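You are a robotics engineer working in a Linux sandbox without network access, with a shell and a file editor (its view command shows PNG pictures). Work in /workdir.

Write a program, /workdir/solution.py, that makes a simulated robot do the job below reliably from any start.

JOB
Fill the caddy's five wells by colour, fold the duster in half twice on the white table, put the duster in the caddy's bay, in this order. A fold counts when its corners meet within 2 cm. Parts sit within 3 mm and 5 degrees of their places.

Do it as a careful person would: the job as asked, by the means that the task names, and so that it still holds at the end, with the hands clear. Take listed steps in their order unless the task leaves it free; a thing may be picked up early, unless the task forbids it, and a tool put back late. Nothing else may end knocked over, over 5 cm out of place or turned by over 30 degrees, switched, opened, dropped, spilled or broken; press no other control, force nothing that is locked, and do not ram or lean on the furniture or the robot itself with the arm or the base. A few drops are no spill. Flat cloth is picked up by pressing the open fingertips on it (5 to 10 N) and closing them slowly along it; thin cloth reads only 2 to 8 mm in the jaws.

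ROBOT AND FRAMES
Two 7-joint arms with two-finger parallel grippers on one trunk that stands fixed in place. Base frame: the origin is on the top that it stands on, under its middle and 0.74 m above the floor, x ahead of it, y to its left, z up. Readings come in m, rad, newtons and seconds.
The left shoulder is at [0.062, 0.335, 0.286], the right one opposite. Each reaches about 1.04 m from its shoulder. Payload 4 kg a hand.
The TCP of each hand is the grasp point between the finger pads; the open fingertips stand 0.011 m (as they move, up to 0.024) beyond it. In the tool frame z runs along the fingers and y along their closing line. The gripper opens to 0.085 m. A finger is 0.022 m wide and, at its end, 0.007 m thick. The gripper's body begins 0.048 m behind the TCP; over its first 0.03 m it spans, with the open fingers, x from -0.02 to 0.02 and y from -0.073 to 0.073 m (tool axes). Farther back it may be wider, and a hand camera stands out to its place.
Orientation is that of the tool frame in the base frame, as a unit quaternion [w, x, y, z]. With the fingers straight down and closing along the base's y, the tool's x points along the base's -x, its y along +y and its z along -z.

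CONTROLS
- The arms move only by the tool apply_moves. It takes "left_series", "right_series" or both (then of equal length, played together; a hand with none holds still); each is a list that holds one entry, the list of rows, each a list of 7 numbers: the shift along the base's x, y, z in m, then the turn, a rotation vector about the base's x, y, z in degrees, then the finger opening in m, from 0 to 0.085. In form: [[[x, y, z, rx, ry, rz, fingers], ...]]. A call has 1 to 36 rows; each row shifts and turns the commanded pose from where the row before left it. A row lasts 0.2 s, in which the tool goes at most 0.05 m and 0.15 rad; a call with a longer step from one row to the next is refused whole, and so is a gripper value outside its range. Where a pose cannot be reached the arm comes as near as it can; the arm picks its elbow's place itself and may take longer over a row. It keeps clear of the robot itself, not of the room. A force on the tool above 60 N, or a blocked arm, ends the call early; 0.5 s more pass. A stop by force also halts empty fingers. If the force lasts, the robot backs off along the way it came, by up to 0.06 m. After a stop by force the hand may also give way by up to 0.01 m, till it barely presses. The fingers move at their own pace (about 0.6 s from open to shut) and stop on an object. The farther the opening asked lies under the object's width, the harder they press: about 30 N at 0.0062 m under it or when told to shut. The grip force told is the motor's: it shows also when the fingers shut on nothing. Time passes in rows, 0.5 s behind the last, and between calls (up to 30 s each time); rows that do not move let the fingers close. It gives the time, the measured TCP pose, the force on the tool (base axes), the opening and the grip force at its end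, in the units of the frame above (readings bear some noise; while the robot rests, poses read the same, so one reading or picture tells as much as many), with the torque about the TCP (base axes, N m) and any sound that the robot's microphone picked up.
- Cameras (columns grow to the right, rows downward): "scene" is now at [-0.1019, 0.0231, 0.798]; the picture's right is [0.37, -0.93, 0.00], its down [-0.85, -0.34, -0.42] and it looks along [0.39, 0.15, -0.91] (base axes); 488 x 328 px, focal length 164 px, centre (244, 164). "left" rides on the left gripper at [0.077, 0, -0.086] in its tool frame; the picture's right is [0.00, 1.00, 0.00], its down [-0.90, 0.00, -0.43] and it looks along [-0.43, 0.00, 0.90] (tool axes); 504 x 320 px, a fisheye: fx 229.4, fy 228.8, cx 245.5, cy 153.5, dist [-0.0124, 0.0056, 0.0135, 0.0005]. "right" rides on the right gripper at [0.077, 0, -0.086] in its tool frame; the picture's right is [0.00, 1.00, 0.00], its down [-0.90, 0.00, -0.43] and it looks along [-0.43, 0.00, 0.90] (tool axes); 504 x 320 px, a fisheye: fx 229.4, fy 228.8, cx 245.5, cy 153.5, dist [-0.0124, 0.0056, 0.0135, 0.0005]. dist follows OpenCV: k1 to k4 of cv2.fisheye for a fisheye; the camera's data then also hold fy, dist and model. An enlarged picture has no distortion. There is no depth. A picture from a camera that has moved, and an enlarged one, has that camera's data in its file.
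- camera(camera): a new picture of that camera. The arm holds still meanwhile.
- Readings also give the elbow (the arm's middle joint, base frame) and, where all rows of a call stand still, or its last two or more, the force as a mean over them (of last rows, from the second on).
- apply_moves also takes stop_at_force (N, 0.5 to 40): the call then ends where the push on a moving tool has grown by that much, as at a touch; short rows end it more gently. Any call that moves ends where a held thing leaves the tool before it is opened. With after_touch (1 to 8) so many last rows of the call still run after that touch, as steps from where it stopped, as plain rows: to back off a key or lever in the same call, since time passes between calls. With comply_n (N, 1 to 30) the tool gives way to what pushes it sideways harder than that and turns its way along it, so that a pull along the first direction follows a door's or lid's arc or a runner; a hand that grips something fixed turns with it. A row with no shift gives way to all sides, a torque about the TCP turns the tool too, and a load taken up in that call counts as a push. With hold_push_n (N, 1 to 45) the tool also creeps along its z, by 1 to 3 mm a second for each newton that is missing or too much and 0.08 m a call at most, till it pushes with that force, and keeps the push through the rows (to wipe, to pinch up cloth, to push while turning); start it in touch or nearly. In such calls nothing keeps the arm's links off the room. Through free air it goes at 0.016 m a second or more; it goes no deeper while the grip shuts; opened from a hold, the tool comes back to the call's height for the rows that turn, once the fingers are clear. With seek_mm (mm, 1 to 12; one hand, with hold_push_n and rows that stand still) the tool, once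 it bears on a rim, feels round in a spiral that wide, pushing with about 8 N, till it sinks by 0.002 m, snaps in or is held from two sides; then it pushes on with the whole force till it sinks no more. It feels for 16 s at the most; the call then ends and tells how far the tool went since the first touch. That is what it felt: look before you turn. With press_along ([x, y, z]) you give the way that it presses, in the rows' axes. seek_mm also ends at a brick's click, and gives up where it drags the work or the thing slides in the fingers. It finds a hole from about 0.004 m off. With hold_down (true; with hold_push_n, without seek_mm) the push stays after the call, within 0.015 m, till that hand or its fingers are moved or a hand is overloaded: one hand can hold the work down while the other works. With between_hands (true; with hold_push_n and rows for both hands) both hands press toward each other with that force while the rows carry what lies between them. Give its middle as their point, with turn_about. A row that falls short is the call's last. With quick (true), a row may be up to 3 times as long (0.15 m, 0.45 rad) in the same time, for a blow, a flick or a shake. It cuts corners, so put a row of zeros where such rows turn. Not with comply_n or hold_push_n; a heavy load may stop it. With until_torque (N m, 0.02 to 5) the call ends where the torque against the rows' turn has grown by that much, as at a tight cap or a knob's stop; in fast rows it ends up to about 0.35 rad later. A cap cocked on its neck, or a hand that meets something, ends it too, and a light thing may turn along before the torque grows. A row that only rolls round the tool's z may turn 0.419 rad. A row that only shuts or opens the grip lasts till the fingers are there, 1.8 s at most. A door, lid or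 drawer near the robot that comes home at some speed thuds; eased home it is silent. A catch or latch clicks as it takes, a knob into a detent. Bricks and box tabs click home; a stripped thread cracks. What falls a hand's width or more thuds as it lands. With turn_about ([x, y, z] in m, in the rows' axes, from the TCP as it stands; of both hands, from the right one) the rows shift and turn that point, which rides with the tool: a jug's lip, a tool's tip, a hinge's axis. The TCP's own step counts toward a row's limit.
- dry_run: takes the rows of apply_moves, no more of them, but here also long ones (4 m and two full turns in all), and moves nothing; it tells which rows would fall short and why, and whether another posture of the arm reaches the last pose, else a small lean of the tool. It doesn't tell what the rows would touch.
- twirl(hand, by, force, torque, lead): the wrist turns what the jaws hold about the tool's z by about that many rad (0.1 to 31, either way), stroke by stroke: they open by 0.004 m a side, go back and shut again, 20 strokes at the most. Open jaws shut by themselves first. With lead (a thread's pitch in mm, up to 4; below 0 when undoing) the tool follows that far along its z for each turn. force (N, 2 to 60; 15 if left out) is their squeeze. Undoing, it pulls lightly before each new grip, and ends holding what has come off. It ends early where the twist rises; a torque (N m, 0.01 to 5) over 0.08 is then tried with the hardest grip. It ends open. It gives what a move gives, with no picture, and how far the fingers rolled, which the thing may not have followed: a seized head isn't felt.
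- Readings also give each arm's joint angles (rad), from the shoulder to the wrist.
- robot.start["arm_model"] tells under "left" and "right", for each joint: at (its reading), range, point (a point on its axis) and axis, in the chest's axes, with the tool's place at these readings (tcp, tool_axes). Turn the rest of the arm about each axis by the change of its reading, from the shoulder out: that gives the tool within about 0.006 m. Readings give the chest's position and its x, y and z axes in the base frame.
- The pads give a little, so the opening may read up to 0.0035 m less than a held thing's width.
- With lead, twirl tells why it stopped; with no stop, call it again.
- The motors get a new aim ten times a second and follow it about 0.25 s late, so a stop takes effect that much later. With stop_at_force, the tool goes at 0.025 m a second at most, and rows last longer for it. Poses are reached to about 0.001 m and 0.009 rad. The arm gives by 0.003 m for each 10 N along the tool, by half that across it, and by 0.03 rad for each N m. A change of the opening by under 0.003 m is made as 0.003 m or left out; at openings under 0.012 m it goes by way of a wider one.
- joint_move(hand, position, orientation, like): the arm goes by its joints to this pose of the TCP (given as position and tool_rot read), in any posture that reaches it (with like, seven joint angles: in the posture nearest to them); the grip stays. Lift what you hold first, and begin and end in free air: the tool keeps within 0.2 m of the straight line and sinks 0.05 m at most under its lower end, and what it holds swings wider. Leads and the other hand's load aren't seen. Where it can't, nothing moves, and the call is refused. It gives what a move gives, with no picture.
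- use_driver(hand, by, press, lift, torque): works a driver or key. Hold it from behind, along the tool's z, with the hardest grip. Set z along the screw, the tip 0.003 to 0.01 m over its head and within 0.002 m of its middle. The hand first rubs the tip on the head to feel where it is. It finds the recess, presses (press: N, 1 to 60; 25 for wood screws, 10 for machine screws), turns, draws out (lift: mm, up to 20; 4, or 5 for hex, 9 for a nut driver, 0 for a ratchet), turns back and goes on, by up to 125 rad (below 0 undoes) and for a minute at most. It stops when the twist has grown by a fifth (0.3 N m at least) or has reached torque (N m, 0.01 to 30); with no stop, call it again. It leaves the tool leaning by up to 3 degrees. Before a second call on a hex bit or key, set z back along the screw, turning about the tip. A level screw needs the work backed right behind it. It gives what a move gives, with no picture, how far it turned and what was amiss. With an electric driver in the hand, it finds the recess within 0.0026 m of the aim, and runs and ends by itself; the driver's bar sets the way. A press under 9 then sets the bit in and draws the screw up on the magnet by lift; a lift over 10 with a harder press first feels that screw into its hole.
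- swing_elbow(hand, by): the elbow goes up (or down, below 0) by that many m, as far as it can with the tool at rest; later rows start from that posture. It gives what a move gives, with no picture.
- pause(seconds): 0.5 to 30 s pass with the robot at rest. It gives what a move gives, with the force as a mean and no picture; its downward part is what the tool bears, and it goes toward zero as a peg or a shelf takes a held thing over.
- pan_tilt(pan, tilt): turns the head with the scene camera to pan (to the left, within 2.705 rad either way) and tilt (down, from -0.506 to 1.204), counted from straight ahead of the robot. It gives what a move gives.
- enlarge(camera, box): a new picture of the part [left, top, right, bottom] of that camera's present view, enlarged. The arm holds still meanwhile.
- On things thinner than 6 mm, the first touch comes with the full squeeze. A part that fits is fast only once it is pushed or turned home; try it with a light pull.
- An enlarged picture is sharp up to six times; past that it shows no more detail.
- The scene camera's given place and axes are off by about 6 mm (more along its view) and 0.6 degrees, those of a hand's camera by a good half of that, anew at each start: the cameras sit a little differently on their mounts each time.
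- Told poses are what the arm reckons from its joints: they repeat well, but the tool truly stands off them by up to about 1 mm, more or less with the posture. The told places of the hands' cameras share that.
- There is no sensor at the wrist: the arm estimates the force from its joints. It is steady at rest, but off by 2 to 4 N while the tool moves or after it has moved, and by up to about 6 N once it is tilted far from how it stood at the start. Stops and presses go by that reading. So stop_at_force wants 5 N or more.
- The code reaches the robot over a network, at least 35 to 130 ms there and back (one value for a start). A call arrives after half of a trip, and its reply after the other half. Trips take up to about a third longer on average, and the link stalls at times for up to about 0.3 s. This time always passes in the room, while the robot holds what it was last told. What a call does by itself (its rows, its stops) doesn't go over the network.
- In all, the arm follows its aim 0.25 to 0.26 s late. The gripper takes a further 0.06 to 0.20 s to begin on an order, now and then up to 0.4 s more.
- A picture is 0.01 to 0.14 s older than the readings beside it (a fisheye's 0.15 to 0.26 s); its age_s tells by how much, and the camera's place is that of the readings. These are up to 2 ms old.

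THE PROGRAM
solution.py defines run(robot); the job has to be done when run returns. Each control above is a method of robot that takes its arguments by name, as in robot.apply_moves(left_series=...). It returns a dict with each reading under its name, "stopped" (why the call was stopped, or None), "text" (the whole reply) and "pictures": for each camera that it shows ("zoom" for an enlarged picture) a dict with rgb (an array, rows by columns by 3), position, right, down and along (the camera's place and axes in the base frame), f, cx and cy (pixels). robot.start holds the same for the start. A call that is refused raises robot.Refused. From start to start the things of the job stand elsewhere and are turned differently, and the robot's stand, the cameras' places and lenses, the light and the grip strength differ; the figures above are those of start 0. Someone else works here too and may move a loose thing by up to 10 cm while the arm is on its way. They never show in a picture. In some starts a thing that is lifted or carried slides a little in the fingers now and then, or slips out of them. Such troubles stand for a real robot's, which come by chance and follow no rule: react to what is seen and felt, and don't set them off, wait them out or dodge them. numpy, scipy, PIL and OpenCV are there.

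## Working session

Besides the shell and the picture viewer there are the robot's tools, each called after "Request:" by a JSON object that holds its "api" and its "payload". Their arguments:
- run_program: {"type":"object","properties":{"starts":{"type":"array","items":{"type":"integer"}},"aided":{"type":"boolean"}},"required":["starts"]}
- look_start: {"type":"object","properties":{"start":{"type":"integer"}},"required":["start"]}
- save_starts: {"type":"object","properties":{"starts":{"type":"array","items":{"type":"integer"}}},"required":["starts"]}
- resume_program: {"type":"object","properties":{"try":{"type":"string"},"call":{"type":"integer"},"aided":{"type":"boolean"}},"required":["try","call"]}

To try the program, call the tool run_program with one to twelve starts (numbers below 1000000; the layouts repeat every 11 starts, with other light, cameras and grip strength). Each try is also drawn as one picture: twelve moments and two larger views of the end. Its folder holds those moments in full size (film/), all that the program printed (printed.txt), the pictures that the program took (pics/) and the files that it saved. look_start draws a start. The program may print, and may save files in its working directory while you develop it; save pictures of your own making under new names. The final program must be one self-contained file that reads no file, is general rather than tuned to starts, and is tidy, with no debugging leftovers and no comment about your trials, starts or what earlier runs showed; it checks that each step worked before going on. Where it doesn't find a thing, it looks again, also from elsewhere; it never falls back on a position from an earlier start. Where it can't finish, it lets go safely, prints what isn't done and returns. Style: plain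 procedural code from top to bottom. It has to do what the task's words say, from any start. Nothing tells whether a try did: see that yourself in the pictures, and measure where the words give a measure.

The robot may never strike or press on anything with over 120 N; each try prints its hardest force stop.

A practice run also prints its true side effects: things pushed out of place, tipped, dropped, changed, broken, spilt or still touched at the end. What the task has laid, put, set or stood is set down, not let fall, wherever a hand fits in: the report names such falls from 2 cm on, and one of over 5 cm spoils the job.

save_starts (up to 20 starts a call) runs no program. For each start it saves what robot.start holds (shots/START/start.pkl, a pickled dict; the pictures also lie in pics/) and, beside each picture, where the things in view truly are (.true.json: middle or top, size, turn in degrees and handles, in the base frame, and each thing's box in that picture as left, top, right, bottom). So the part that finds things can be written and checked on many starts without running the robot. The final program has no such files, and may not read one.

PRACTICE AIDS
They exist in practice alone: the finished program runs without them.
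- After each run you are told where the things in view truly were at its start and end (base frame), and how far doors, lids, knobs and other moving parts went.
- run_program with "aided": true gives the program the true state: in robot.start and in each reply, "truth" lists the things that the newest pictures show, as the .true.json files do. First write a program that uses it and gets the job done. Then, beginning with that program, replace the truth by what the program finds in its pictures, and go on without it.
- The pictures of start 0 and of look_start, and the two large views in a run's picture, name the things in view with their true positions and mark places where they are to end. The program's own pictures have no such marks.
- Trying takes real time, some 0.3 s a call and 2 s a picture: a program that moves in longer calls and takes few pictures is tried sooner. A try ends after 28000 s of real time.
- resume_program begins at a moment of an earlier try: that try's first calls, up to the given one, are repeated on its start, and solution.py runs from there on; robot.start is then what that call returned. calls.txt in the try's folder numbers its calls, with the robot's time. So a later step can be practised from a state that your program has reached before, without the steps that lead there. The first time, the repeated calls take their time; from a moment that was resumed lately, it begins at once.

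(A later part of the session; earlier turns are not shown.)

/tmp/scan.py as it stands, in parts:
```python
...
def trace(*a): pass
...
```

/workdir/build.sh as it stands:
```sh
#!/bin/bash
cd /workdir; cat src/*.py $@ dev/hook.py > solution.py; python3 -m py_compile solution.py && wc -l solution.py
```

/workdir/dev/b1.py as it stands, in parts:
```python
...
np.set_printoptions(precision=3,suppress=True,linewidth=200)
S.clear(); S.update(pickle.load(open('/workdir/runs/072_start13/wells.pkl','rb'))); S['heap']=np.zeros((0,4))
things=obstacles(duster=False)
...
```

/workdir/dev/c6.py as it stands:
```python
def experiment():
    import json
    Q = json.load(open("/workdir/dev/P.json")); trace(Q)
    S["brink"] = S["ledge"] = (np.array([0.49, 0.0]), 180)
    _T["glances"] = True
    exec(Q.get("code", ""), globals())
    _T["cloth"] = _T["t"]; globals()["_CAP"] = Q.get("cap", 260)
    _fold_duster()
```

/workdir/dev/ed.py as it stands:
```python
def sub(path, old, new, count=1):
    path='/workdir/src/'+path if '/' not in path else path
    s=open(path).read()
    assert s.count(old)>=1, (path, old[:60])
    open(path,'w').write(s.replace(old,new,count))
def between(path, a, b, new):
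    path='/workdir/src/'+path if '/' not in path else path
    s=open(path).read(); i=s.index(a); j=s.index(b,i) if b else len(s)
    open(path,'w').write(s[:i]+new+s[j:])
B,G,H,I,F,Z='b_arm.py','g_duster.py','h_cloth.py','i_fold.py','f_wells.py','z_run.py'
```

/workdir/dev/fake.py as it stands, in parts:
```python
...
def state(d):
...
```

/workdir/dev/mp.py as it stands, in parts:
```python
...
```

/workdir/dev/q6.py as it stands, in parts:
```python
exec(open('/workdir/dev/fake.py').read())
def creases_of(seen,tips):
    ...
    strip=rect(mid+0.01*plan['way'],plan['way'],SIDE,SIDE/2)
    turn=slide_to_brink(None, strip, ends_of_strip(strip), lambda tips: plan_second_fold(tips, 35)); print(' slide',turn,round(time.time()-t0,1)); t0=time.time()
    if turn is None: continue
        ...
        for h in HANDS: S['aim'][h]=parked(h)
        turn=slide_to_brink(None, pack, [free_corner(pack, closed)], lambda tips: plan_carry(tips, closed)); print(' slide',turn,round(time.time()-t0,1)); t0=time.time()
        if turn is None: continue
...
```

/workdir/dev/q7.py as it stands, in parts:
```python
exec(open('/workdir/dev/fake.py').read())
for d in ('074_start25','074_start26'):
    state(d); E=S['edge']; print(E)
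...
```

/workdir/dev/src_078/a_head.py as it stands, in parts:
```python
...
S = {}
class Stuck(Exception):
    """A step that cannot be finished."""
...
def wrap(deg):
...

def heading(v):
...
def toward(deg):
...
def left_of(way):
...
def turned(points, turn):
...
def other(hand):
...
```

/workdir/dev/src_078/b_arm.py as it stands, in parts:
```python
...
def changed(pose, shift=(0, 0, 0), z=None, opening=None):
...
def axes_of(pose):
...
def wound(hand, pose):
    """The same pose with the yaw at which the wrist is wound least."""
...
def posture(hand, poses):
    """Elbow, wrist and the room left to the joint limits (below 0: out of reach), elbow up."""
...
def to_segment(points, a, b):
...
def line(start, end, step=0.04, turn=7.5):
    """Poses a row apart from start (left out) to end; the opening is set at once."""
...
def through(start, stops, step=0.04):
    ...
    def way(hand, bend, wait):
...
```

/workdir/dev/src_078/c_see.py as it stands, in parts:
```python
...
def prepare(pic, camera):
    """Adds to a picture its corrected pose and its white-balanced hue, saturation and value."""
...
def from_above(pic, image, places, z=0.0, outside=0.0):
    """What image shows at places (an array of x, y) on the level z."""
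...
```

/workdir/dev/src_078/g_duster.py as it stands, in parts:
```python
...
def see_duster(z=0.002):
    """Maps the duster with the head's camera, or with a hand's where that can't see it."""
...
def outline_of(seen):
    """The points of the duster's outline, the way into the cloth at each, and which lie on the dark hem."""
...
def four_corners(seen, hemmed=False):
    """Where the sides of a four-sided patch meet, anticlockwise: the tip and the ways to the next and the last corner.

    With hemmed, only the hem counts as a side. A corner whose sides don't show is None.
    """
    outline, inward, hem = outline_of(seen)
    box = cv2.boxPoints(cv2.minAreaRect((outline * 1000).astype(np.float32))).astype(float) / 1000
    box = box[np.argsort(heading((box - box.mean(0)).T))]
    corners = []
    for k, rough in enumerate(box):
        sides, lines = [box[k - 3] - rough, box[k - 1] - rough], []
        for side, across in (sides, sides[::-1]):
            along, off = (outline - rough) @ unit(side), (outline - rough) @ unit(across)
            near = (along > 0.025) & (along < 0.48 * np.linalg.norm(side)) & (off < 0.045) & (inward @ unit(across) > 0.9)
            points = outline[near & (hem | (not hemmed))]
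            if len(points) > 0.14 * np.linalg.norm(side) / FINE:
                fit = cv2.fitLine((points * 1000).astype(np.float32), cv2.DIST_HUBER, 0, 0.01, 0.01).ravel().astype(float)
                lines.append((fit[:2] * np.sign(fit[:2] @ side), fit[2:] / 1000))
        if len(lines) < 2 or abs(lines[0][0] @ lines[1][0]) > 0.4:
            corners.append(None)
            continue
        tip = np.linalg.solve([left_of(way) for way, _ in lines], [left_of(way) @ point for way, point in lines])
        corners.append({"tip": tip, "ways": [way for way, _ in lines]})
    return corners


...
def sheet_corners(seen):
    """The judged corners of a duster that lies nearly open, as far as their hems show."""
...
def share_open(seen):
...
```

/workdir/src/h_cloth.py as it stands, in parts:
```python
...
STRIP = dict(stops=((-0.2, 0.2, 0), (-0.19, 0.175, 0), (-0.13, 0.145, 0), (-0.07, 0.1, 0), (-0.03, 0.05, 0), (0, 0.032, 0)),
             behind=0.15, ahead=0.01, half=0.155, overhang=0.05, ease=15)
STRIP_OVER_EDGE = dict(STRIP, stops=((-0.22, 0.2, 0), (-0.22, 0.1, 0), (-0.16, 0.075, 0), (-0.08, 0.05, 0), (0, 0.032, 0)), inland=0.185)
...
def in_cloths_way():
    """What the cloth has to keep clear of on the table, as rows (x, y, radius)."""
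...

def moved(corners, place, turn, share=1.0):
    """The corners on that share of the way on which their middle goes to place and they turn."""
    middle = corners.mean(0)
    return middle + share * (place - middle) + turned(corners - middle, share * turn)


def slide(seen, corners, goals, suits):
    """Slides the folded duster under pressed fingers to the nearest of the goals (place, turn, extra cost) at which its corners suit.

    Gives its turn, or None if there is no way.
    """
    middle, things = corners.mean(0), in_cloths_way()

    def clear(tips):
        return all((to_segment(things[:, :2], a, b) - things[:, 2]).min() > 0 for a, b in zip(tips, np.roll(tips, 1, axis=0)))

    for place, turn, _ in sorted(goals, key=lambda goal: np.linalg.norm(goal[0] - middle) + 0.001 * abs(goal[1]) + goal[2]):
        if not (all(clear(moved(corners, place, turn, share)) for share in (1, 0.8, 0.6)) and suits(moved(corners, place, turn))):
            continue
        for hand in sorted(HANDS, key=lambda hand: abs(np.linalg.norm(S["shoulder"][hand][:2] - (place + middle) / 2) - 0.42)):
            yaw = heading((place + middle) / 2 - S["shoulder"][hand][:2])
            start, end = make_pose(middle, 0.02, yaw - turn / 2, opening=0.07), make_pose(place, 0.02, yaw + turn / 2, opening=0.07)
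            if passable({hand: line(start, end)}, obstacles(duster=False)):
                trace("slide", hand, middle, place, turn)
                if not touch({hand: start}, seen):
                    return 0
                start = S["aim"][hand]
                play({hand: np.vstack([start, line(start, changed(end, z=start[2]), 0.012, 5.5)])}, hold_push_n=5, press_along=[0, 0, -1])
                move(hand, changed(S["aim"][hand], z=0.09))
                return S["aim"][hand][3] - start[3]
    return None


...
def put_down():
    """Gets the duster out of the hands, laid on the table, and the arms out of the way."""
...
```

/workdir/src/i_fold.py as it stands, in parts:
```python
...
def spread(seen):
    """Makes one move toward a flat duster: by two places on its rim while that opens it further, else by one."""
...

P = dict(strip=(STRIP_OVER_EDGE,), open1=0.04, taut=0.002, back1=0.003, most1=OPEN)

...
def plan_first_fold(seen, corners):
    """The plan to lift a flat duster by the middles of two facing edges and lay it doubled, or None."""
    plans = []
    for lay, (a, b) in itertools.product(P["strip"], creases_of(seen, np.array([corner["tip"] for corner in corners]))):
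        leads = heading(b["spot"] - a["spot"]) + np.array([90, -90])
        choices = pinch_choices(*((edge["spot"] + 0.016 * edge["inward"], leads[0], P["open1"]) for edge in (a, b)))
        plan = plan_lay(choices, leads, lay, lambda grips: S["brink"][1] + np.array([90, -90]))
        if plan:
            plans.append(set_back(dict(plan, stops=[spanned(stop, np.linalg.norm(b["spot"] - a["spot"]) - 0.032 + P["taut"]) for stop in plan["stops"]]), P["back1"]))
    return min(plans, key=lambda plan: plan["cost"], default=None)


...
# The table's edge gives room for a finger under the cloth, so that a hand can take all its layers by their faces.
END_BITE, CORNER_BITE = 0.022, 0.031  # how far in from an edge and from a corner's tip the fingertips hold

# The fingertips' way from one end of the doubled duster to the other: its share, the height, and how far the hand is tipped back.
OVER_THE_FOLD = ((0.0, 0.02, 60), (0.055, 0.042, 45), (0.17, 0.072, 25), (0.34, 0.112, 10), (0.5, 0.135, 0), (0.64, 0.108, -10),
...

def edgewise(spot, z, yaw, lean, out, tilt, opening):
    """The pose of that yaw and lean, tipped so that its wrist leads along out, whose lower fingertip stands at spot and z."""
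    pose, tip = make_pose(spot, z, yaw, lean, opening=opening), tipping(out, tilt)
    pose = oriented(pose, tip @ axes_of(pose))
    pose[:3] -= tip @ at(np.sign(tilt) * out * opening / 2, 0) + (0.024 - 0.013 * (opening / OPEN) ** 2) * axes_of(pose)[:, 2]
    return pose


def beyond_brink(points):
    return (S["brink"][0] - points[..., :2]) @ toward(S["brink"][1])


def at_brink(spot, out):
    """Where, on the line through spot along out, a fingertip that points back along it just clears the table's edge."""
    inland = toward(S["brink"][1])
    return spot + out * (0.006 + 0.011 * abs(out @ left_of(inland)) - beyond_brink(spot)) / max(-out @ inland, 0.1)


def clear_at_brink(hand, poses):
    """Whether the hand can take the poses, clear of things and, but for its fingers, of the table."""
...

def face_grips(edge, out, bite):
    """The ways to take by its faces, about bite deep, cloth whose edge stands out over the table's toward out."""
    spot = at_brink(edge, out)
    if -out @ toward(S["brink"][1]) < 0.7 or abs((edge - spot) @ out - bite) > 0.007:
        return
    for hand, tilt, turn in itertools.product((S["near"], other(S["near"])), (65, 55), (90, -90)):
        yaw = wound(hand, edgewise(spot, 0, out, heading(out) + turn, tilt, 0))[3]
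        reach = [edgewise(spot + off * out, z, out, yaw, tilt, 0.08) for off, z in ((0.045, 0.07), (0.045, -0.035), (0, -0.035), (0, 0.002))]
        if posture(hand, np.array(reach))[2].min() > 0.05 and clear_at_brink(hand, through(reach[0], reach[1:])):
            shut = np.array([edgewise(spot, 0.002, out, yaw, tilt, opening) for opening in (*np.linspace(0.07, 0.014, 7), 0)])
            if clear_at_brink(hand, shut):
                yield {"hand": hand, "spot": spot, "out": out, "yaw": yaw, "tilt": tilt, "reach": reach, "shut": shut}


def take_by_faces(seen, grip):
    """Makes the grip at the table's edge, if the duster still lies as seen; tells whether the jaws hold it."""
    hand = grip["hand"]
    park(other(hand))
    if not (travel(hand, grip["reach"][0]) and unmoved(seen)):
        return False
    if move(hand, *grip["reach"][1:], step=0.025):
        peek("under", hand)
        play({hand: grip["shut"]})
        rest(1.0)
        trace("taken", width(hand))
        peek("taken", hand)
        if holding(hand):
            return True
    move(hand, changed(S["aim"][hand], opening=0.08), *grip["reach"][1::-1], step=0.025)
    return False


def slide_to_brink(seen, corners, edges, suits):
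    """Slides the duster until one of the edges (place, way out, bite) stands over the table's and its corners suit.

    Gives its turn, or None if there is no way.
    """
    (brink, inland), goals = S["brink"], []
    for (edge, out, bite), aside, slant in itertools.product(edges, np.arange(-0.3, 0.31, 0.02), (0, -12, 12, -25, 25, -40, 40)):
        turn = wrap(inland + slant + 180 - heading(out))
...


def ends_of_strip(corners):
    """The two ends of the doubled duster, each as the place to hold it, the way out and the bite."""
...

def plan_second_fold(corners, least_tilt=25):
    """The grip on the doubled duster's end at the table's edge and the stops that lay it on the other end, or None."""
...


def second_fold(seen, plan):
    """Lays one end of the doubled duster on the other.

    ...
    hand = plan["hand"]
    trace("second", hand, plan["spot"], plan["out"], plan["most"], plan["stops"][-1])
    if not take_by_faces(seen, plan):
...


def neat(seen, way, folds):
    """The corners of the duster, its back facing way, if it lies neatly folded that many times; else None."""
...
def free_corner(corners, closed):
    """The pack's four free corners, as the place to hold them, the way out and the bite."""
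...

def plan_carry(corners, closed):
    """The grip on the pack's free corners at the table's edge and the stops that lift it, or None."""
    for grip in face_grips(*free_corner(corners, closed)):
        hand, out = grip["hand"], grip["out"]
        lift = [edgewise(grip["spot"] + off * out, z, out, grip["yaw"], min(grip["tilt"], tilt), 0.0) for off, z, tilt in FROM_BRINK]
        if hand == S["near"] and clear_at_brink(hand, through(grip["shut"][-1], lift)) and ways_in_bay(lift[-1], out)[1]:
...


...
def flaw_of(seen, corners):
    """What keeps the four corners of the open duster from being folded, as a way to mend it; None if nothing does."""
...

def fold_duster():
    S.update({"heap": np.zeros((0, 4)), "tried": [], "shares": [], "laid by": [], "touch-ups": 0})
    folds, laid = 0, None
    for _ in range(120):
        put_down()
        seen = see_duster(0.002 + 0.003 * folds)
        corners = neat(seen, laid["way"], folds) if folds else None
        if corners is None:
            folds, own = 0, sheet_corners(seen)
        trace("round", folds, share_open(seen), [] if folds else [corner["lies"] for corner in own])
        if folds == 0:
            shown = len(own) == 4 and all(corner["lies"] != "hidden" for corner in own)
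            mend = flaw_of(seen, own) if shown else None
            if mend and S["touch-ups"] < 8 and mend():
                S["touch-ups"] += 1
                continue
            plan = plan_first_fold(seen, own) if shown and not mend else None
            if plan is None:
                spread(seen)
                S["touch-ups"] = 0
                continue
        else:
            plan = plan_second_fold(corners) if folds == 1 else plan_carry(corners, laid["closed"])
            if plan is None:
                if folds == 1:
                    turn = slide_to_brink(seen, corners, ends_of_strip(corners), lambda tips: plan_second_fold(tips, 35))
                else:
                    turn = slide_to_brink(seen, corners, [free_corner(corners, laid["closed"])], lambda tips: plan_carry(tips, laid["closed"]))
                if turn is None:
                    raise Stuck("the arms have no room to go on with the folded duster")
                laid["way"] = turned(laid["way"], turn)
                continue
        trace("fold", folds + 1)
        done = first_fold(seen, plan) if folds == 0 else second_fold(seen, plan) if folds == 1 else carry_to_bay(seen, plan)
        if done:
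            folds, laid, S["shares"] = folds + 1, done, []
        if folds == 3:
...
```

View /workdir/pics/m.png

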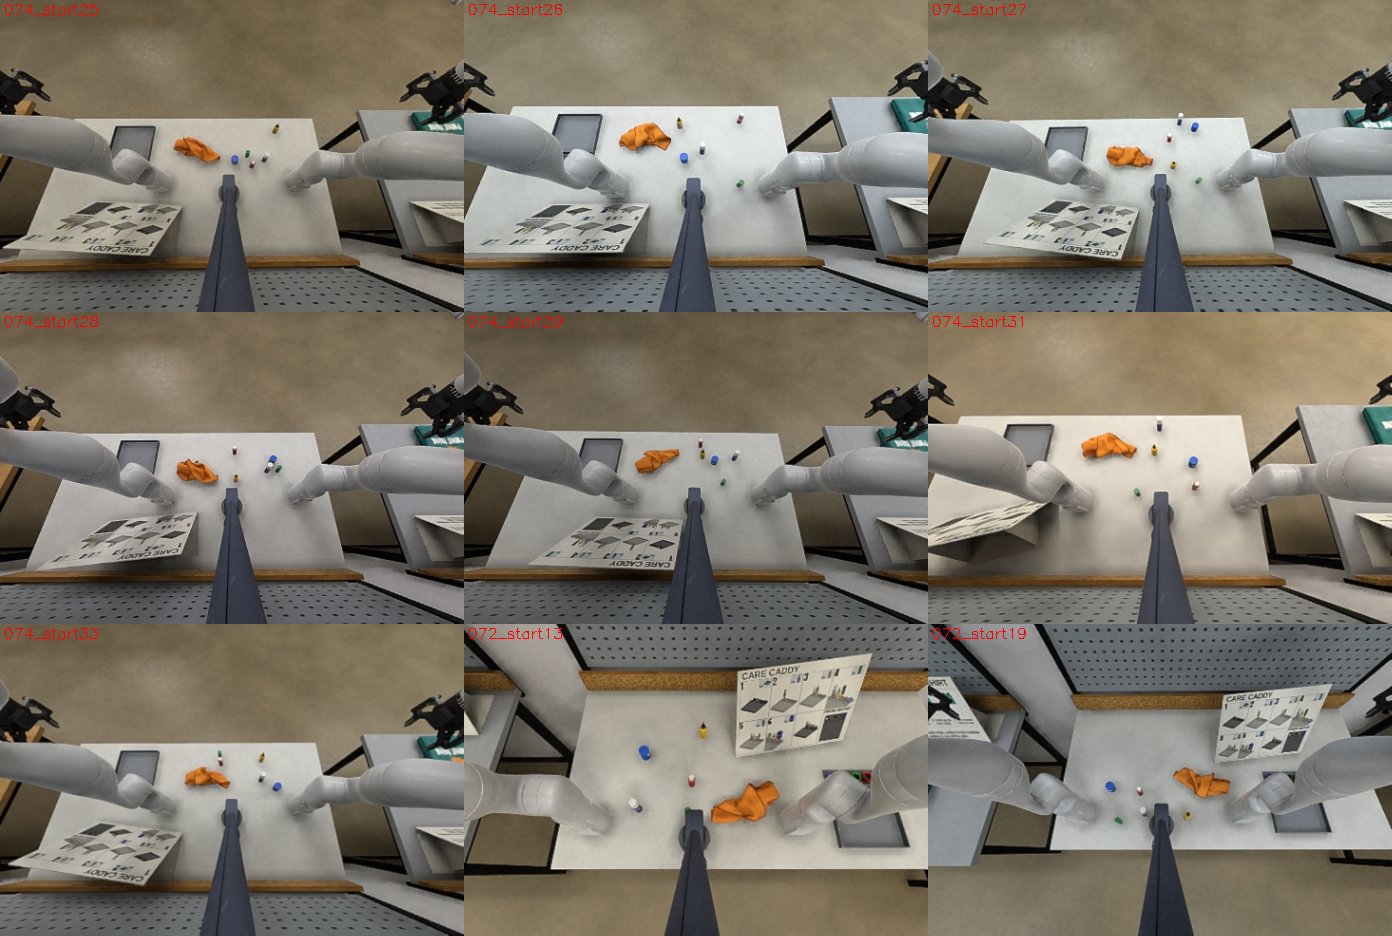

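```bash
cd /workdir; python3 - <<'EOF'
exec(open('/workdir/dev/fake.py').read())
import glob,json
ims=[]
for d in ['074_start25','074_start26','072_start13','072_start19']:
    state(d)
    p=prepare(S['lens']['scene'],'scene')
    places=np.dstack(np.meshgrid(np.arange(0.9,-0.4,-0.004),np.arange(1.3,-1.3,-0.004),indexing='ij'))
    im=np.dstack([from_above(p,p['rgb'][...,k].astype(float),places,0) for k in (2,1,0)]).astype(np.uint8).copy()
    for y in np.arange(-1.2,1.21,0.2):
        c=int((1.3-y)/0.004); cv2.line(im,(c,0),(c,im.shape[0]),(0,0,255),1); cv2.putText(im,'%.1f'%y,(c+2,12),0,0.35,(255,0,0),1)
    for x in np.arange(-0.2,0.81,0.2):
        r=int((0.9-x)/0.004); cv2.line(im,(0,r),(im.shape[1],r),(0,0,255),1); cv2.putText(im,'%.1f'%x,(2,r-2),0,0.35,(255,0,0),1)
    ims.append(im)
cv2.imwrite('/workdir/pics/m.png',np.vstack([np.hstack(ims[k:k+2]) for k in (0,2)]))
EOF
ls runs/072_start13/film | head -20
```

```text
00_0s.png
01_46s.png
02_82s.png
03_138s.png
04_192s.png
05_322s.png
06_447s.png
07_663s.png
08_775s.png
09_954s.png
10_1117s.png
11_1375s.png
```

View /workdir/pics/m.png

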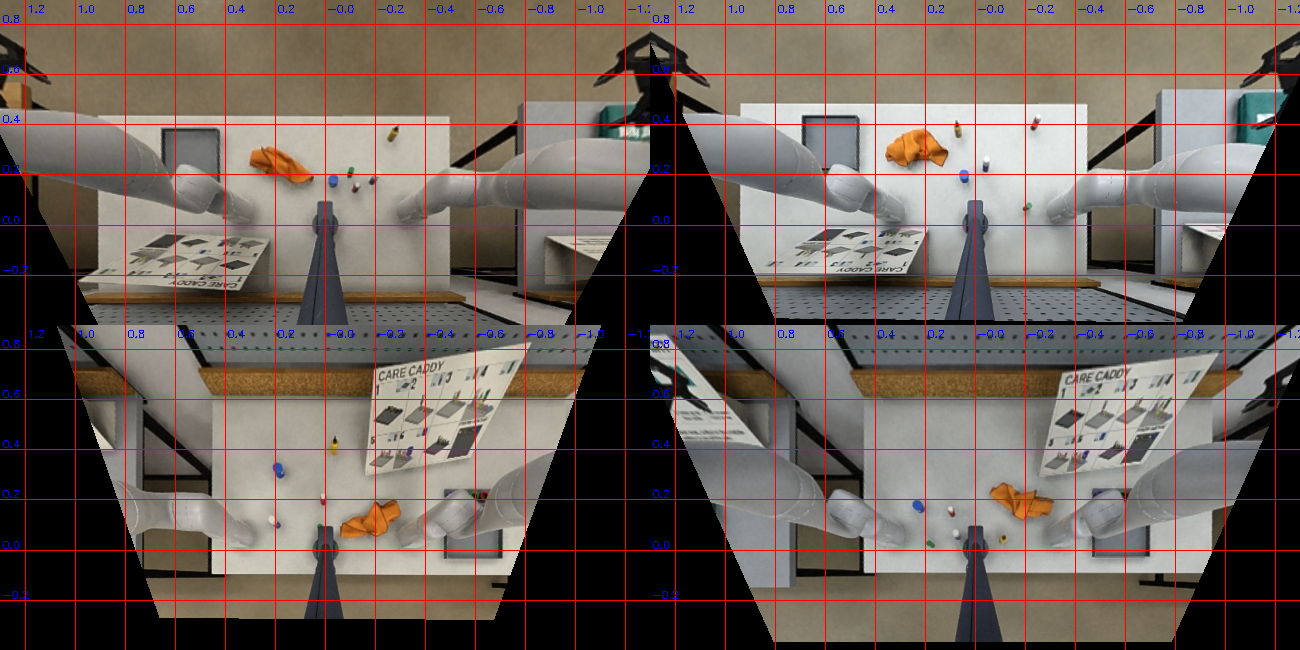

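View /workdir/runs/072_start13/film.png

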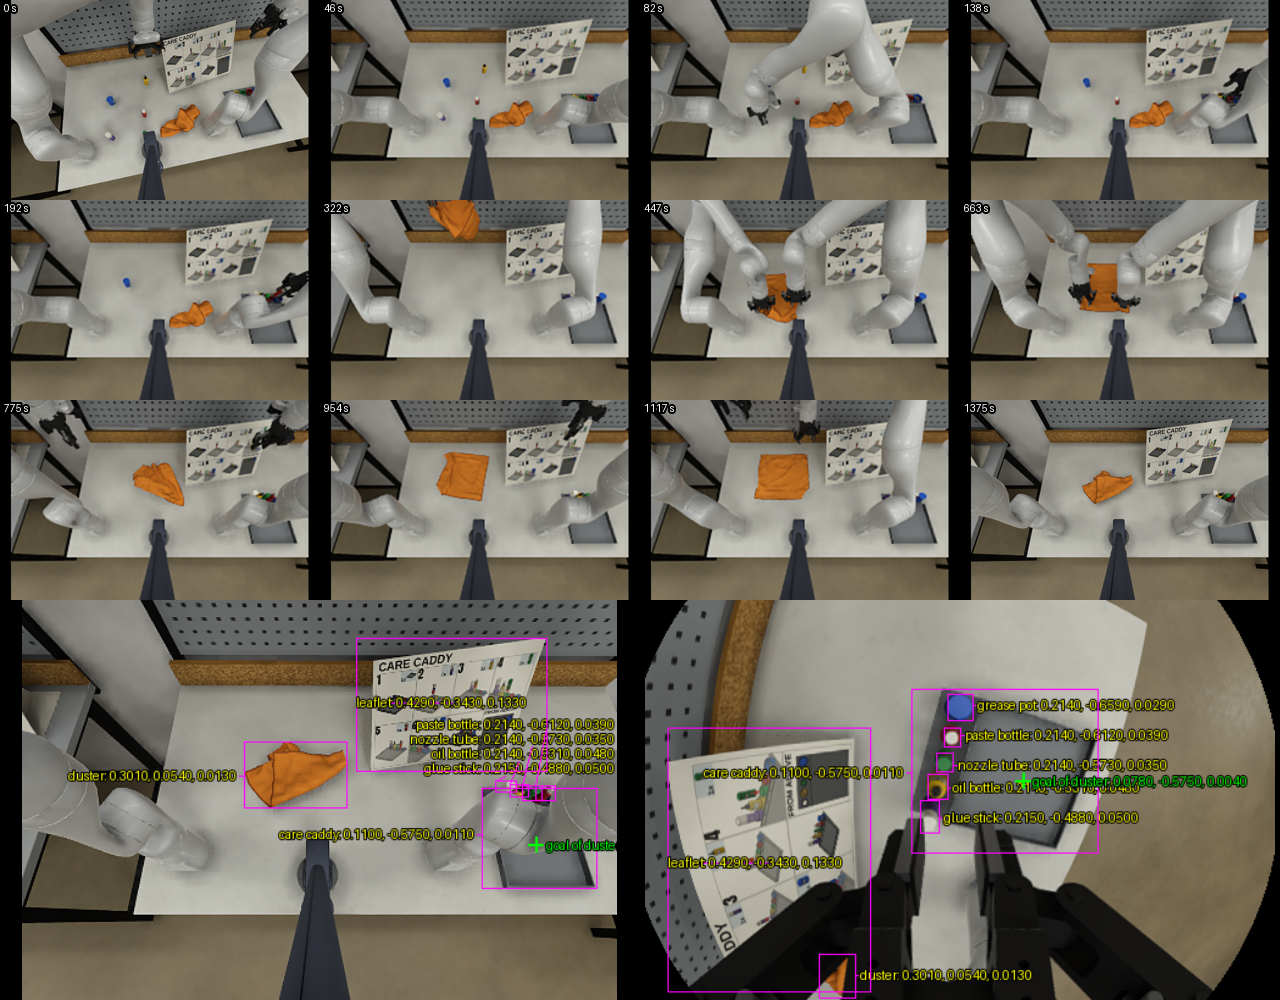

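```bash
cd /workdir; cat > /tmp/e3.py <<'EOF'
exec(open('/workdir/dev/ed.py').read())
between(I,'def face_grips','def take_by_faces','''def face_grips(edge, out, bite, least_tilt):
    """The ways to take by its faces, about bite deep, cloth whose edge stands out over the table's toward out."""
    spot = at_brink(edge, out)
    if -out @ toward(S["brink"][1]) < 0.7 or abs((edge - spot) @ out - bite) > 0.007:
        return
    for tilt, lean, hand, turn in itertools.product(range(55, least_tilt - 1, -10), (0, -15, 15), (S["near"], other(S["near"])), (90, -90)):
        yaw = wound(hand, edgewise(spot, 0, heading(out) + turn, lean, out, 0, 0))[3]
        reach = [edgewise(spot + off * out, z, yaw, lean, out, tilt, 0.08)
                 for off, z in ((bite + 0.012, 0.05), (bite + 0.012, -0.04), (0, -0.04), (0, 0.002))]
        if posture(hand, np.array(reach))[2].min() > 0.05 and clear_at_brink(hand, through(reach[0], reach[1:])):
            shut = np.array([edgewise(spot, 0.002, yaw, lean, out, tilt, opening) for opening in (*np.linspace(0.07, 0.014, 7), 0)])
            if clear_at_brink(hand, shut):
                yield {"hand": hand, "spot": spot, "out": out, "yaw": yaw, "lean": lean, "tilt": tilt, "reach": reach, "shut": shut}


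''')
between(I,'def plan_second_fold','def second_fold','''def plan_second_fold(corners, least_tilt=35):
    """The grip on the doubled duster's end at the table's edge and the stops that lay it on the other end, or None."""
    ends = ends_of_strip(corners)
    turn = wrap(heading(corners[1] - corners[2]) + heading(corners[0] - corners[3]) - 2 * heading(ends[0][1]) - 180)
    for end, far in (ends, ends[::-1]):
        for ahead, grip in itertools.product(range(45, least_tilt - 21, -10), face_grips(*end, least_tilt)):
            span = far[0] + end[0] - 2 * grip["spot"]
            stops = [edgewise(grip["spot"] + share * span, z, grip["yaw"] + share * turn, grip["lean"], turned(grip["out"], share * turn),
                              np.clip(tilt, -ahead, grip["tilt"]), opening) for share, z, tilt, opening in OVER_THE_FOLD]
            off = changed(stops[-1], -0.04 * axes_of(stops[-1])[:, 2])
            if clear_at_brink(grip["hand"], through(grip["shut"][-1], stops + [off])):
                return dict(grip, stops=stops[:-1], release=[stops[-1]] * 3 + [off], most=ahead,
                            closed=int((corners[0] - corners[3]) @ left_of(grip["out"]) > 0))
    return None


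''')
between(I,"# The fingertips' way from one end",'def edgewise','''# The fingertips' way from one end of the doubled duster to the other: share, height, how far the hand is tipped back, opening.
OVER_THE_FOLD = ((0.0, 0.02, 55, 0), (0.055, 0.042, 45, 0), (0.17, 0.072, 25, 0), (0.34, 0.112, 10, 0), (0.5, 0.135, 0, 0),
                 (0.64, 0.108, -10, 0), (0.77, 0.073, -20, 0), (0.88, 0.043, -35, 0), (0.975, 0.018, -45, 0), (0.975, 0.018, -45, 0.016))


''')
sub(I,'''def plan_carry(corners, closed):''','''def plan_carry(corners, closed, least_tilt=35):''')
sub(I,'face_grips(*free_corner(corners, closed))','face_grips(*free_corner(corners, closed), least_tilt)')
sub(I,'edgewise(grip["spot"] + off * out, z, out, grip["yaw"], min(grip["tilt"], tilt), 0.0)','edgewise(grip["spot"] + off * out, z, grip["yaw"], grip["lean"], out, min(grip["tilt"], tilt), 0.0)')
sub(I,'plan_second_fold(tips, 35)','plan_second_fold(tips, 45)')
sub(I,'plan_carry(tips, laid["closed"])','plan_carry(tips, laid["closed"], 45)')
sub(I,'plan["out"], plan["most"]','plan["out"], plan["tilt"], plan["lean"], plan["most"]')
sub('/workdir/dev/q6.py','plan_second_fold(tips, 35)','plan_second_fold(tips, 45)')
sub('/workdir/dev/q6.py','plan_carry(tips, closed))','plan_carry(tips, closed, 45))')
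sub(I,'strip=(STRIP_OVER_EDGE,)','strip=(STRIP_OVER_EDGE, STRIP)')
sub(I,'''    return min(plans, key=lambda plan: plan["cost"], default=None)''','''        if plans and lay is STRIP_OVER_EDGE and len(plans) > 1:
            break
    return min(plans, key=lambda plan: plan["cost"], default=None)''')
EOF
python3 /tmp/e3.py; ./build.sh dev/resume.py dev/c6.py; python3 dev/q6.py 074_start25 074_start26 072_start13 2>&1 | cut -c1-250
```

```text
2757 solution.py
074_start25 0.43750000000000033 False (array([0.27 , 0.527]), array([[-0.001,  1.   ],
       [ 1.   ,  0.001]]))
    plan 0.25167164338124015 0.0 [-1. -0.] [ 0.253 -0.   ] {'right': array([90., 10.,  0.]), 'left': array([-90.,  10.,   0.])}
    plan 0.29198552658565624 -90.0 [-1. -0.] [ 0.253 -0.   ] {'left': array([-0.,  0.,  0.]), 'right': array([-0.,  0.,  0.])}
 fold1 6 0.1
[{'left': [-90.0, 10.0, 0.0], 'right': [90.0, 10.0, 0.0]}, {'left': [-90.0, 10.0, 0.0], 'right': [90.0, 10.0, 0.0]}, {'left': [-90.0, 10.0, 0.0], 'right': [90.0, 10.0, 0.0]}, {'left': [-90.0, 10.0, 0.0], 'right': [90.0, 10.0, 0.0]}, {'left': [-90.0, 
    slide right [ 0.32 -0.  ] [0.315 0.018] 78.0
 slide 78.0 1.7
 fold2 right 25 [[0.46, -0.01, 0.04, 78.0, 0.0, 45.0, 0.0], [0.36, 0.02, 0.14, 78.0, 0.0, 10.0, 0.0], [0.24, 0.04, 0.1, 78.0, 0.0, -20.0, 0.0]] 0.2
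    second right [ 0.446 -0.002] [ 0.978 -0.208] 45 0 25 [  0.183   0.054   0.04   78.      0.    -25.      0.   ]
    taken 0.0035
    slide right [0.239 0.034] [0.365 0.04 ] -123.0
 slide -123.0 0.1
[ 0.424  0.04   0.039 90.     0.    45.     0.08 ] [ 0.334  0.04   0.239 90.     0.     0.     0.   ]
    taken 0.0035
    over the bay [ 0.708 -0.706] 0.0035 [ 0.337  0.46   0.044 45.051 -0.    45.     0.   ]
{'way': array([ 0.708, -0.706])} 0.6
    slide right [0.239 0.034] [0.365 0.04 ] 147.0
 slide 147.0 0.7
[ 0.424  0.04   0.039 90.     0.    45.     0.08 ] [ 0.334  0.04   0.239 90.     0.     0.     0.   ]
    taken 0.0035
    over the bay [ 0.708 -0.706] 0.0035 [ 0.337  0.46   0.044 45.051 -0.    45.     0.   ]
{'way': array([ 0.708, -0.706])} 0.6
074_start26 0.4900000000000003 False (array([0.321, 0.581]), array([[ 0.005,  1.   ],
       [ 1.   , -0.005]]))
    plan 0.2505013901187121 0.0 [-1. -0.] [ 0.305 -0.   ] {'right': array([90.,  0.,  0.]), 'left': array([-90.,   0.,   0.])}
    plan 0.29028073687358 -90.0 [-1. -0.] [ 0.305 -0.   ] {'left': array([0., 0., 0.]), 'right': array([0., 0., 0.])}
 fold1 6 0.1
[{'left': [-90.0, 0.0, 0.0], 'right': [90.0, 0.0, 0.0]}, {'left': [-90.0, 0.0, 0.0], 'right': [90.0, 0.0, 0.0]}, {'left': [-90.0, 0.0, 0.0], 'right': [90.0, 0.0, 0.0]}, {'left': [-90.0, 0.0, 0.0], 'right': [90.0, 0.0, 0.0]}, {'left': [-90.0, 0.0, 0.0
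    slide left [ 0.372 -0.   ] [0.367 0.002] -78.0
 slide -78.0 0.4
 fold2 left 25 [[0.51, 0.03, 0.04, -67.27, -10.55, -45.99, 0.0], [0.41, 0.01, 0.13, -75.34, -14.77, -10.35, 0.0], [0.29, -0.02, 0.09, -83.24, -14.08, 20.65, 0.0]] 0.1
    second left [0.498 0.022] [0.978 0.208] 45 -15 25 [  0.235  -0.028   0.039 -84.461 -13.566  25.769   0.   ]
    taken 0.0035
    slide left [ 0.292 -0.014] [0.418 0.06 ] -147.0
 slide -147.0 0.3
[  0.476   0.063   0.039 -79.271 -10.545 -45.993   0.08 ] [  0.386   0.066   0.238 -90.    -15.      0.      0.   ]
    taken 0.0035
    over the bay [0.711 0.703] 0.0035 [  0.388   0.647   0.044 -34.581 -10.545 -45.993   0.   ]
{'way': array([0.711, 0.703])} 0.6
    slide left [ 0.292 -0.014] [0.418 0.06 ] 123.0
 slide 123.0 0.9
[  0.476   0.063   0.039 -79.271 -10.545 -45.993   0.08 ] [  0.386   0.066   0.238 -90.    -15.      0.      0.   ]
    taken 0.0035
    over the bay [0.711 0.703] 0.0035 [  0.388   0.647   0.044 -34.581 -10.545 -45.993   0.   ]
{'way': array([0.711, 0.703])} 0.7
072_start13 0.6100000000000004 True (array([ 0.076, -0.571]), array([[-0.007, -1.   ],
       [-1.   ,  0.007]]))
    no plan 4 48
    no plan 0 0
    plan 0.10535843844722592 0.0 [-1. -0.] [0.332 0.09 ] {'right': array([90.,  0.,  0.]), 'left': array([90.,  0.,  0.])}
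    no plan 0 0
 fold1 7 1.2
[{'left': [90.0, 0.0, 0.0], 'right': [90.0, 0.0, 0.0]}, {'left': [90.0, 0.0, 0.0], 'right': [90.0, 0.0, 0.0]}, {'left': [90.0, 0.0, 0.0], 'right': [90.0, 0.0, 0.0]}, {'left': [90.0, 0.0, 0.0], 'right': [90.0, 0.0, 0.0]}, {'left': [90.0, 0.0, 0.0], 'r
    slide left [0.399 0.088] [0.402 0.323] -2.842170943040401e-14
 slide -2.842170943040401e-14 0.1
 fold2 left 45 [[0.41, 0.48, 0.03, 0.0, 0.0, -55.0, 0.0], [0.41, 0.37, 0.14, 0.0, 0.0, -10.0, 0.0], [0.41, 0.24, 0.1, 0.0, -0.0, 20.0, 0.0]] 0.1
    second left [0.41  0.456] [0. 1.] 55 0 45 [ 0.41   0.181  0.035  0.    -0.    45.     0.   ]
    taken 0.0035
```

```bash
cd /workdir; echo '{"cap": 260}' > dev/P.json
```

```text
(no output)
```

Request:
{"api": "resume_program", "payload": {"try": "074_start26", "call": 387, "aided": true}}

```text
start 26: the program ran to its end; ended at 902 s after 129 calls; force stops 0; side effects: none; picture: runs/079_start26/film.png
truly, at the start (base frame, m): glue stick middle [0.225, -0.04, 0.046], turned -166.0 degrees; oil bottle middle [0.364, 0.069, 0.044], turned -101.0 degrees; nozzle tube middle [0.066, -0.2, 0.031], turned 100.0 degrees; paste bottle middle [0.392, -0.232, 0.035], turned -137.0 degrees; grease pot middle [0.186, 0.043, 0.025], turned 23.0 degrees; duster middle [0.295, 0.25, 0.021], its own corners [[0.33, 0.265, 0.001], [0.254, 0.355, 0.001], [0.351, 0.279, 0.001], [0.233, 0.133, 0.001]], 24% lying open; white table top [0.14, 0.25, 0.0], turned -90.0 degrees; caddy's bay top [0.323, 0.575, 0.004], turned -90.0 degrees; care caddy middle [0.29, 0.575, 0.011], turned 90.0 degrees
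truly, at the end (base frame, m): glue stick middle [0.182, 0.492, 0.05], turned -130.0 degrees; oil bottle middle [0.183, 0.536, 0.048], turned 31.0 degrees; nozzle tube middle [0.183, 0.578, 0.035], turned 159.0 degrees; paste bottle middle [0.184, 0.618, 0.039], turned -49.0 degrees; grease pot middle [0.184, 0.663, 0.029], turned 172.0 degrees; duster middle [0.319, -0.002, 0.001], its own corners [[0.479, 0.151, 0.001], [0.47, -0.164, 0.005], [0.164, -0.154, 0.001], [0.188, 0.139, 0.001]], 98% lying open; white table top [0.14, 0.25, 0.0], turned -90.0 degrees; caddy's bay top [0.321, 0.578, 0.004], turned -91.0 degrees; care caddy middle [0.288, 0.579, 0.011], turned 89.0 degrees
Not done: practice time is up
```

```bash
cd /workdir; cat runs/079_start26/log.txt | cut -c1-260 | head -70; python3 dev/mp.py 4 400 079_start26:1-20
```

```text
[387 636s] restored /workdir/runs/074_start26/at387.pkl
[387 636s] {'cap': 260}
[392 641s] TRUE 1 seen [[444, -170, 1], [129, -148, 4], [149, 164, 1], [462, 143, 1]] 1.0 dist [313, 314, 314, 316, 442, 446]
[392 641s] round 0 1.0142 ['flat', 'flat', 'flat', 'flat']
[392 641s] lack 0.0026 [0.3091 0.3079 0.3064 0.307 ]
[392 641s] plan 0.2534 3.6099 [-1. -0.] [ 0.305 -0.   ] {'right': array([86.3901, 10.    ,  0.    ]), 'left': array([-93.6099,   0.    ,   0.    ])}
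[392 641s] plan 0.2882 -85.9997 [-1. -0.] [ 0.305 -0.   ] {'right': array([-4.0003,  0.    ,  0.    ]), 'left': array([-4.0003,  0.    ,  0.    ])}
[392 641s] fold 1
[395 647s] unmoved 0 20158
[400 660s] pinched [('right', 0.0264, 0.0044), ('left', 0.0256, 0.0024)] 7
[402 665s] laid True [0.0024, 0.0024] 
[403 665s] GL laid [[519, -159, 34], [516, -159, 33], [495, 153, 32], [503, 141, 40]]
[405 671s] laid True [0.0024, 0.0024] 
[406 671s] GL laid [[447, -160, 2], [443, -157, 1], [443, 157, 1], [447, 152, 1]]
[417 686s] TRUE 2 seen [[447, -159, 2], [443, -157, 1], [443, 157, 1], [447, 152, 1]] 0.51 dist [5, 6, 309, 311, 314, 316]
[417 686s] neat 1 [0.3077 0.1529 0.3111 0.153 ] 0.5004
[417 686s] round 1 0.5004 []
[417 686s] slide right [ 0.3695 -0.0019] [ 0.3668 -0.0016] 77.6527
[420 691s] unmoved 0 10831
[432 709s] TRUE 3 seen [[504, 32, -38], [502, 27, -40], [233, 112, 1], [240, 115, 1]] 0.5 dist [6, 8, 279, 279, 285, 285]
[432 709s] neat 1 [0.3174 0.161  0.267  0.1527] 0.4735
[432 709s] round 0 0.4735 []
[432 709s] plan 0.1391 101.9091 [-1. -0.] [0.193 0.075] {'left': array([78.0909,  0.    ,  0.    ]), 'right': array([33.0909,  0.    ,  0.    ])}
[432 709s] sites [([0.445, 0.043], 162, 0, False, 7), ([0.252, 0.084], -61, 45, True, 4)] 0.1583 0 (0,) OVER
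[435 718s] unmoved 0 9133
[441 728s] pinched [('left', 0.0266, 0.0024), ('right', 0.0262, 0.002)] 10
[443 735s] laid True [0.0024, 0.0024] 
[444 735s] GL laid [[520, 109, 271], [555, 204, 55], [559, -41, 77], [556, 2, 318]]
[446 743s] laid True [0.0024, 0.0024] 
[447 743s] GL laid [[179, 143, 8], [458, 272, 5], [478, -39, 1], [200, 0, 2]]
[458 761s] elbow left [0.2044 0.3156 0.6811] [0.205, 0.227, 0.6671]
[459 762s] elbow right [ 0.0966 -0.2342  0.6942] [0.1851, -0.26, 0.6809]
[462 771s] hard to park left [  0.2371   0.1921   0.1712 180.     -30.      20.       0.03  ]
[466 782s] TRUE 4 seen [[177, 148, 2], [458, 272, 5], [478, -39, 1], [188, -20, 1]] 0.88 dist [168, 291, 307, 312, 354, 398]
[466 782s] round 0 0.88 ['hidden', 'flat', 'flat']
[466 782s] no plan 2 34
[466 782s] no plan 25 425
[466 782s] no plan 2 34
[466 782s] no plan 25 425
[466 782s] plan 0.0711 -93.3151 [ 0. -1.] [ 0.318 -0.117] {'left': array([138.1779,   0.    ,   0.    ]), 'right': array([48.1779,  0.    ,  0.    ])}
[466 782s] sites [([0.453, -0.016], 130, 'C', True, 8), ([0.438, 0.242], -125, 'C', True, -7)] 0.228 0 (0,) 
[469 810s] unmoved 0 20710
[475 820s] pinched [('right', 0.0255, 0.0024), ('left', 0.0257, 0.0024)] 10
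[477 826s] laid True [0.0024, 0.0024] 
[478 826s] GL laid [[481, 211, 47], [439, 188, 293], [207, 179, 297], [203, 192, 40]]
[480 833s] laid True [0.0024, 0.0024] 
[481 833s] GL laid [[476, 161, 1], [439, -129, 2], [209, -139, 8], [182, 130, 1]]
[492 858s] unwind right [0.67, -0.565, 0.92, 1.805, 0.604, 1.607, -1.063] True [-1.07, -0.155, -0.059, 1.778, 0.045, 1.349, -0.304]
[494 858s] TRUE 5 seen [[490, 138, 1], [484, -177, 5], [178, -170, 1], [196, 120, 1]] 0.98 dist [291, 295, 306, 315, 414, 438]
[494 858s] round 0 0.9969 ['flat', 'flat', 'flat', 'rough']
[494 858s] iron [array([0.1841, 0.1359])]
[497 864s] unmoved 0 16983
[501 874s] iron [array([0.1841, 0.1359])]
[511 896s] elbow left [0.1314 0.2439 0.6918] [0.2258, 0.3071, 0.6719]
[516 902s] TRUE 6 seen [[479, 151, 1], [470, -164, 5], [164, -154, 1], [188, 139, 1]] 0.98 dist [291, 294, 306, 315, 414, 438]
[516 902s] END wall 333.3051 cpu 34.6426
```

View /workdir/pics/m.png

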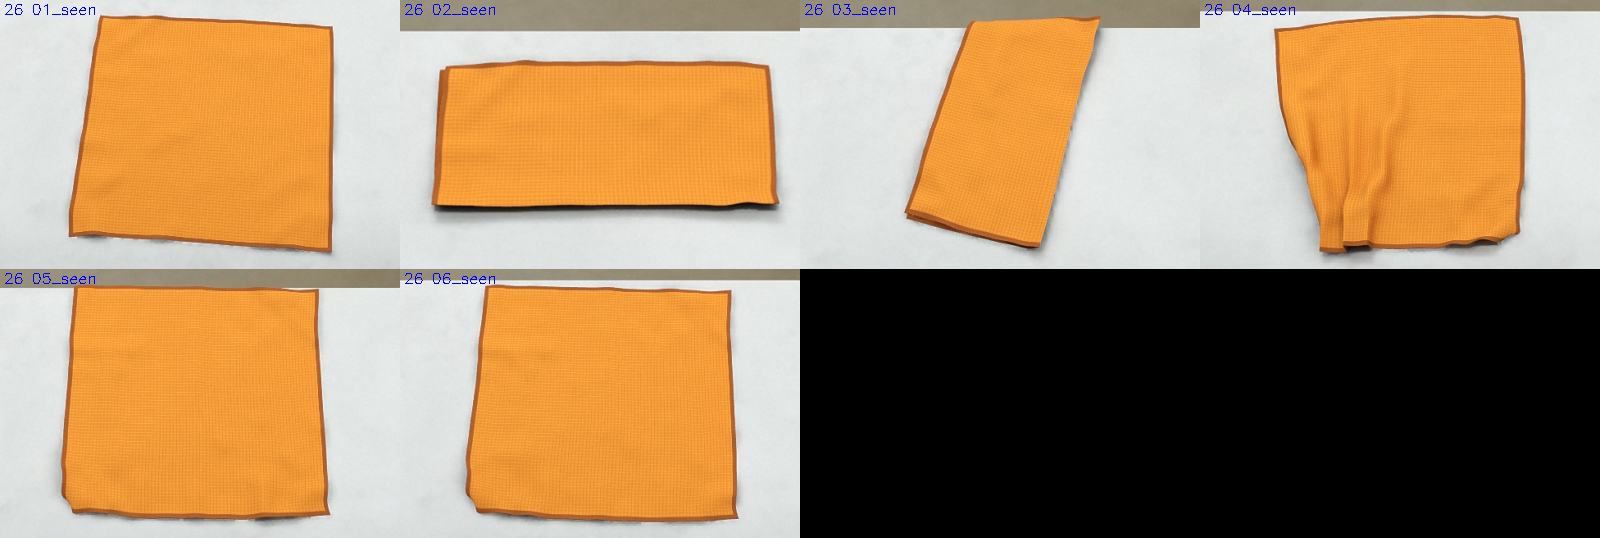

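```bash
cd /workdir; cat > /tmp/e4.py <<'EOF'
exec(open('/workdir/dev/ed.py').read())
s=open('/workdir/src/g_duster.py').read().rstrip('\n')
s+='''


def moved(corners, place, turn, share=1.0):
    """The corners on that share of the way on which their middle goes to place and they turn."""
    middle = corners.mean(0)
    return middle + share * (place - middle) + turned(corners - middle, share * turn)


def beyond_brink(points):
    return (S["brink"][0] - points[..., :2]) @ toward(S["brink"][1])


def refitted(seen, corners):
    """The corners of the folded duster, moved to fit as much of its outline as lies on the table; None if they don't."""
    def misses(shift):
        tips = moved(corners, shift[:2], shift[2])
        return np.min([to_segment(outline, a, b) for a, b in zip(tips, np.roll(tips, 1, axis=0))], axis=0)

    outline = outline_of(seen)[0][::3]
    outline = outline[beyond_brink(outline) < -0.008]
    best = optimize.least_squares(misses, [*seen["places"][seen["patch"]].mean(0), 0], loss="soft_l1", f_scale=0.002,
                                  x_scale=[0.001, 0.001, 0.3]).x
    trace("refit", best, np.percentile(misses(best), [50, 90, 100]), moved(corners, best[:2], best[2]).round(3).tolist())
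    return moved(corners, best[:2], best[2]) if np.percentile(misses(best), 90) < 0.006 else None


'''
open('/workdir/src/g_duster.py','w').write(s)
between(H,'def moved(','def slide(','')
between(I,'def beyond_brink','def at_brink','')
sub(H,'''    Gives its turn, or None if there is no way.
    """
    middle, things = corners.mean(0), in_cloths_way()''','''    Gives where its corners then ought to be, or None if there is no way.
    """
    middle, things = corners.mean(0), in_cloths_way()''')
sub(H,'''                    return 0
''','''                    return corners
''')
sub(H,'return S["aim"][hand][3] - start[3]','return moved(corners, place, S["aim"][hand][3] - start[3])')
sub(I,'''    Gives its turn, or None if there is no way.
    """
    (brink''','''    Gives where its corners then ought to be, or None if there is no way.
    """
    (brink''')
between(I,'def fold_duster','        trace("fold", folds + 1)','''def fold_duster():
    S.update({"heap": np.zeros((0, 4)), "tried": [], "shares": [], "laid by": [], "touch-ups": 0})
    folds, laid, corners = 0, None, None
    for _ in range(120):
        put_down()
        seen = see_duster(0.002 + 0.003 * folds)
        if folds:
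            corners = neat(seen, laid["way"], folds) if corners is None else refitted(seen, corners)
        if corners is None:
            folds, own = 0, sheet_corners(seen)
        trace("round", folds, share_open(seen), [] if folds else [corner["lies"] for corner in own])
        if folds == 0:
            shown = len(own) == 4 and all(corner["lies"] != "hidden" for corner in own)
            mend = flaw_of(seen, own) if shown else None
            if mend and S["touch-ups"] < 8 and mend():
                S["touch-ups"] += 1
                continue
            plan = plan_first_fold(seen, own) if shown and not mend else None
            if plan is None:
                spread(seen)
                S["touch-ups"] = 0
                continue
        else:
            plan = plan_second_fold(corners) if folds == 1 else plan_carry(corners, laid["closed"])
            if plan is None:
                if folds == 1:
                    corners = slide_to_brink(seen, corners, ends_of_strip(corners),
                                             lambda tips: beyond_brink(tips[2:]).max() < 0.03 and plan_second_fold(tips, 45))
                else:
                    corners = slide_to_brink(seen, corners, [free_corner(corners, laid["closed"])], lambda tips: plan_carry(tips, laid["closed"], 45))
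                if corners is None:
                    raise Stuck("the arms have no room to go on with the folded duster")
                continue
''')
sub(I,'folds, laid, S["shares"] = folds + 1, done, []','folds, laid, corners, S["shares"] = folds + 1, done, None, []')
sub(I,'END_BITE, CORNER_BITE = 0.022, 0.031','END_BITE, CORNER_BITE = 0.019, 0.029')
sub(I,'abs((edge - spot) @ out - bite) > 0.007','not -0.005 < (edge - spot) @ out - bite < 0.009')
EOF
python3 /tmp/e4.py; cat >> dev/c6.py <<'EOF'
def no_spread(seen): raise Stuck("would spread")
EOF
echo '{"cap": 260, "code": "spread=no_spread"}' > dev/P.json; ./build.sh dev/resume.py dev/c6.py
```

```text
2773 solution.py
```

Request:
{"api": "resume_program", "payload": {"try": "074_start26", "call": 387, "aided": true}}

```text
start 26: the program ran to its end; ended at 753 s after 74 calls; force stops 0; side effects: none; picture: runs/080_start26/film.png
truly, at the start (base frame, m): glue stick middle [0.225, -0.04, 0.046], turned -166.0 degrees; oil bottle middle [0.364, 0.069, 0.044], turned -101.0 degrees; nozzle tube middle [0.066, -0.2, 0.031], turned 100.0 degrees; paste bottle middle [0.392, -0.232, 0.035], turned -137.0 degrees; grease pot middle [0.186, 0.043, 0.025], turned 23.0 degrees; duster middle [0.295, 0.25, 0.021], its own corners [[0.33, 0.265, 0.001], [0.254, 0.355, 0.001], [0.351, 0.279, 0.001], [0.233, 0.133, 0.001]], 24% lying open; white table top [0.14, 0.25, 0.0], turned -90.0 degrees; caddy's bay top [0.323, 0.575, 0.004], turned -90.0 degrees; care caddy middle [0.29, 0.575, 0.011], turned 90.0 degrees
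truly, at the end (base frame, m): duster middle [0.273, -0.022, 0.004], its own corners [[0.165, 0.043, 0.007], [0.169, 0.04, 0.011], [0.219, 0.044, 0.001], [0.22, 0.046, 0.002]], 30% lying open; white table top [0.14, 0.25, 0.0], turned -90.0 degrees; caddy's bay top [0.321, 0.578, 0.004], turned -91.0 degrees; care caddy middle [0.288, 0.579, 0.011], turned 89.0 degrees
Not done: would spread
```

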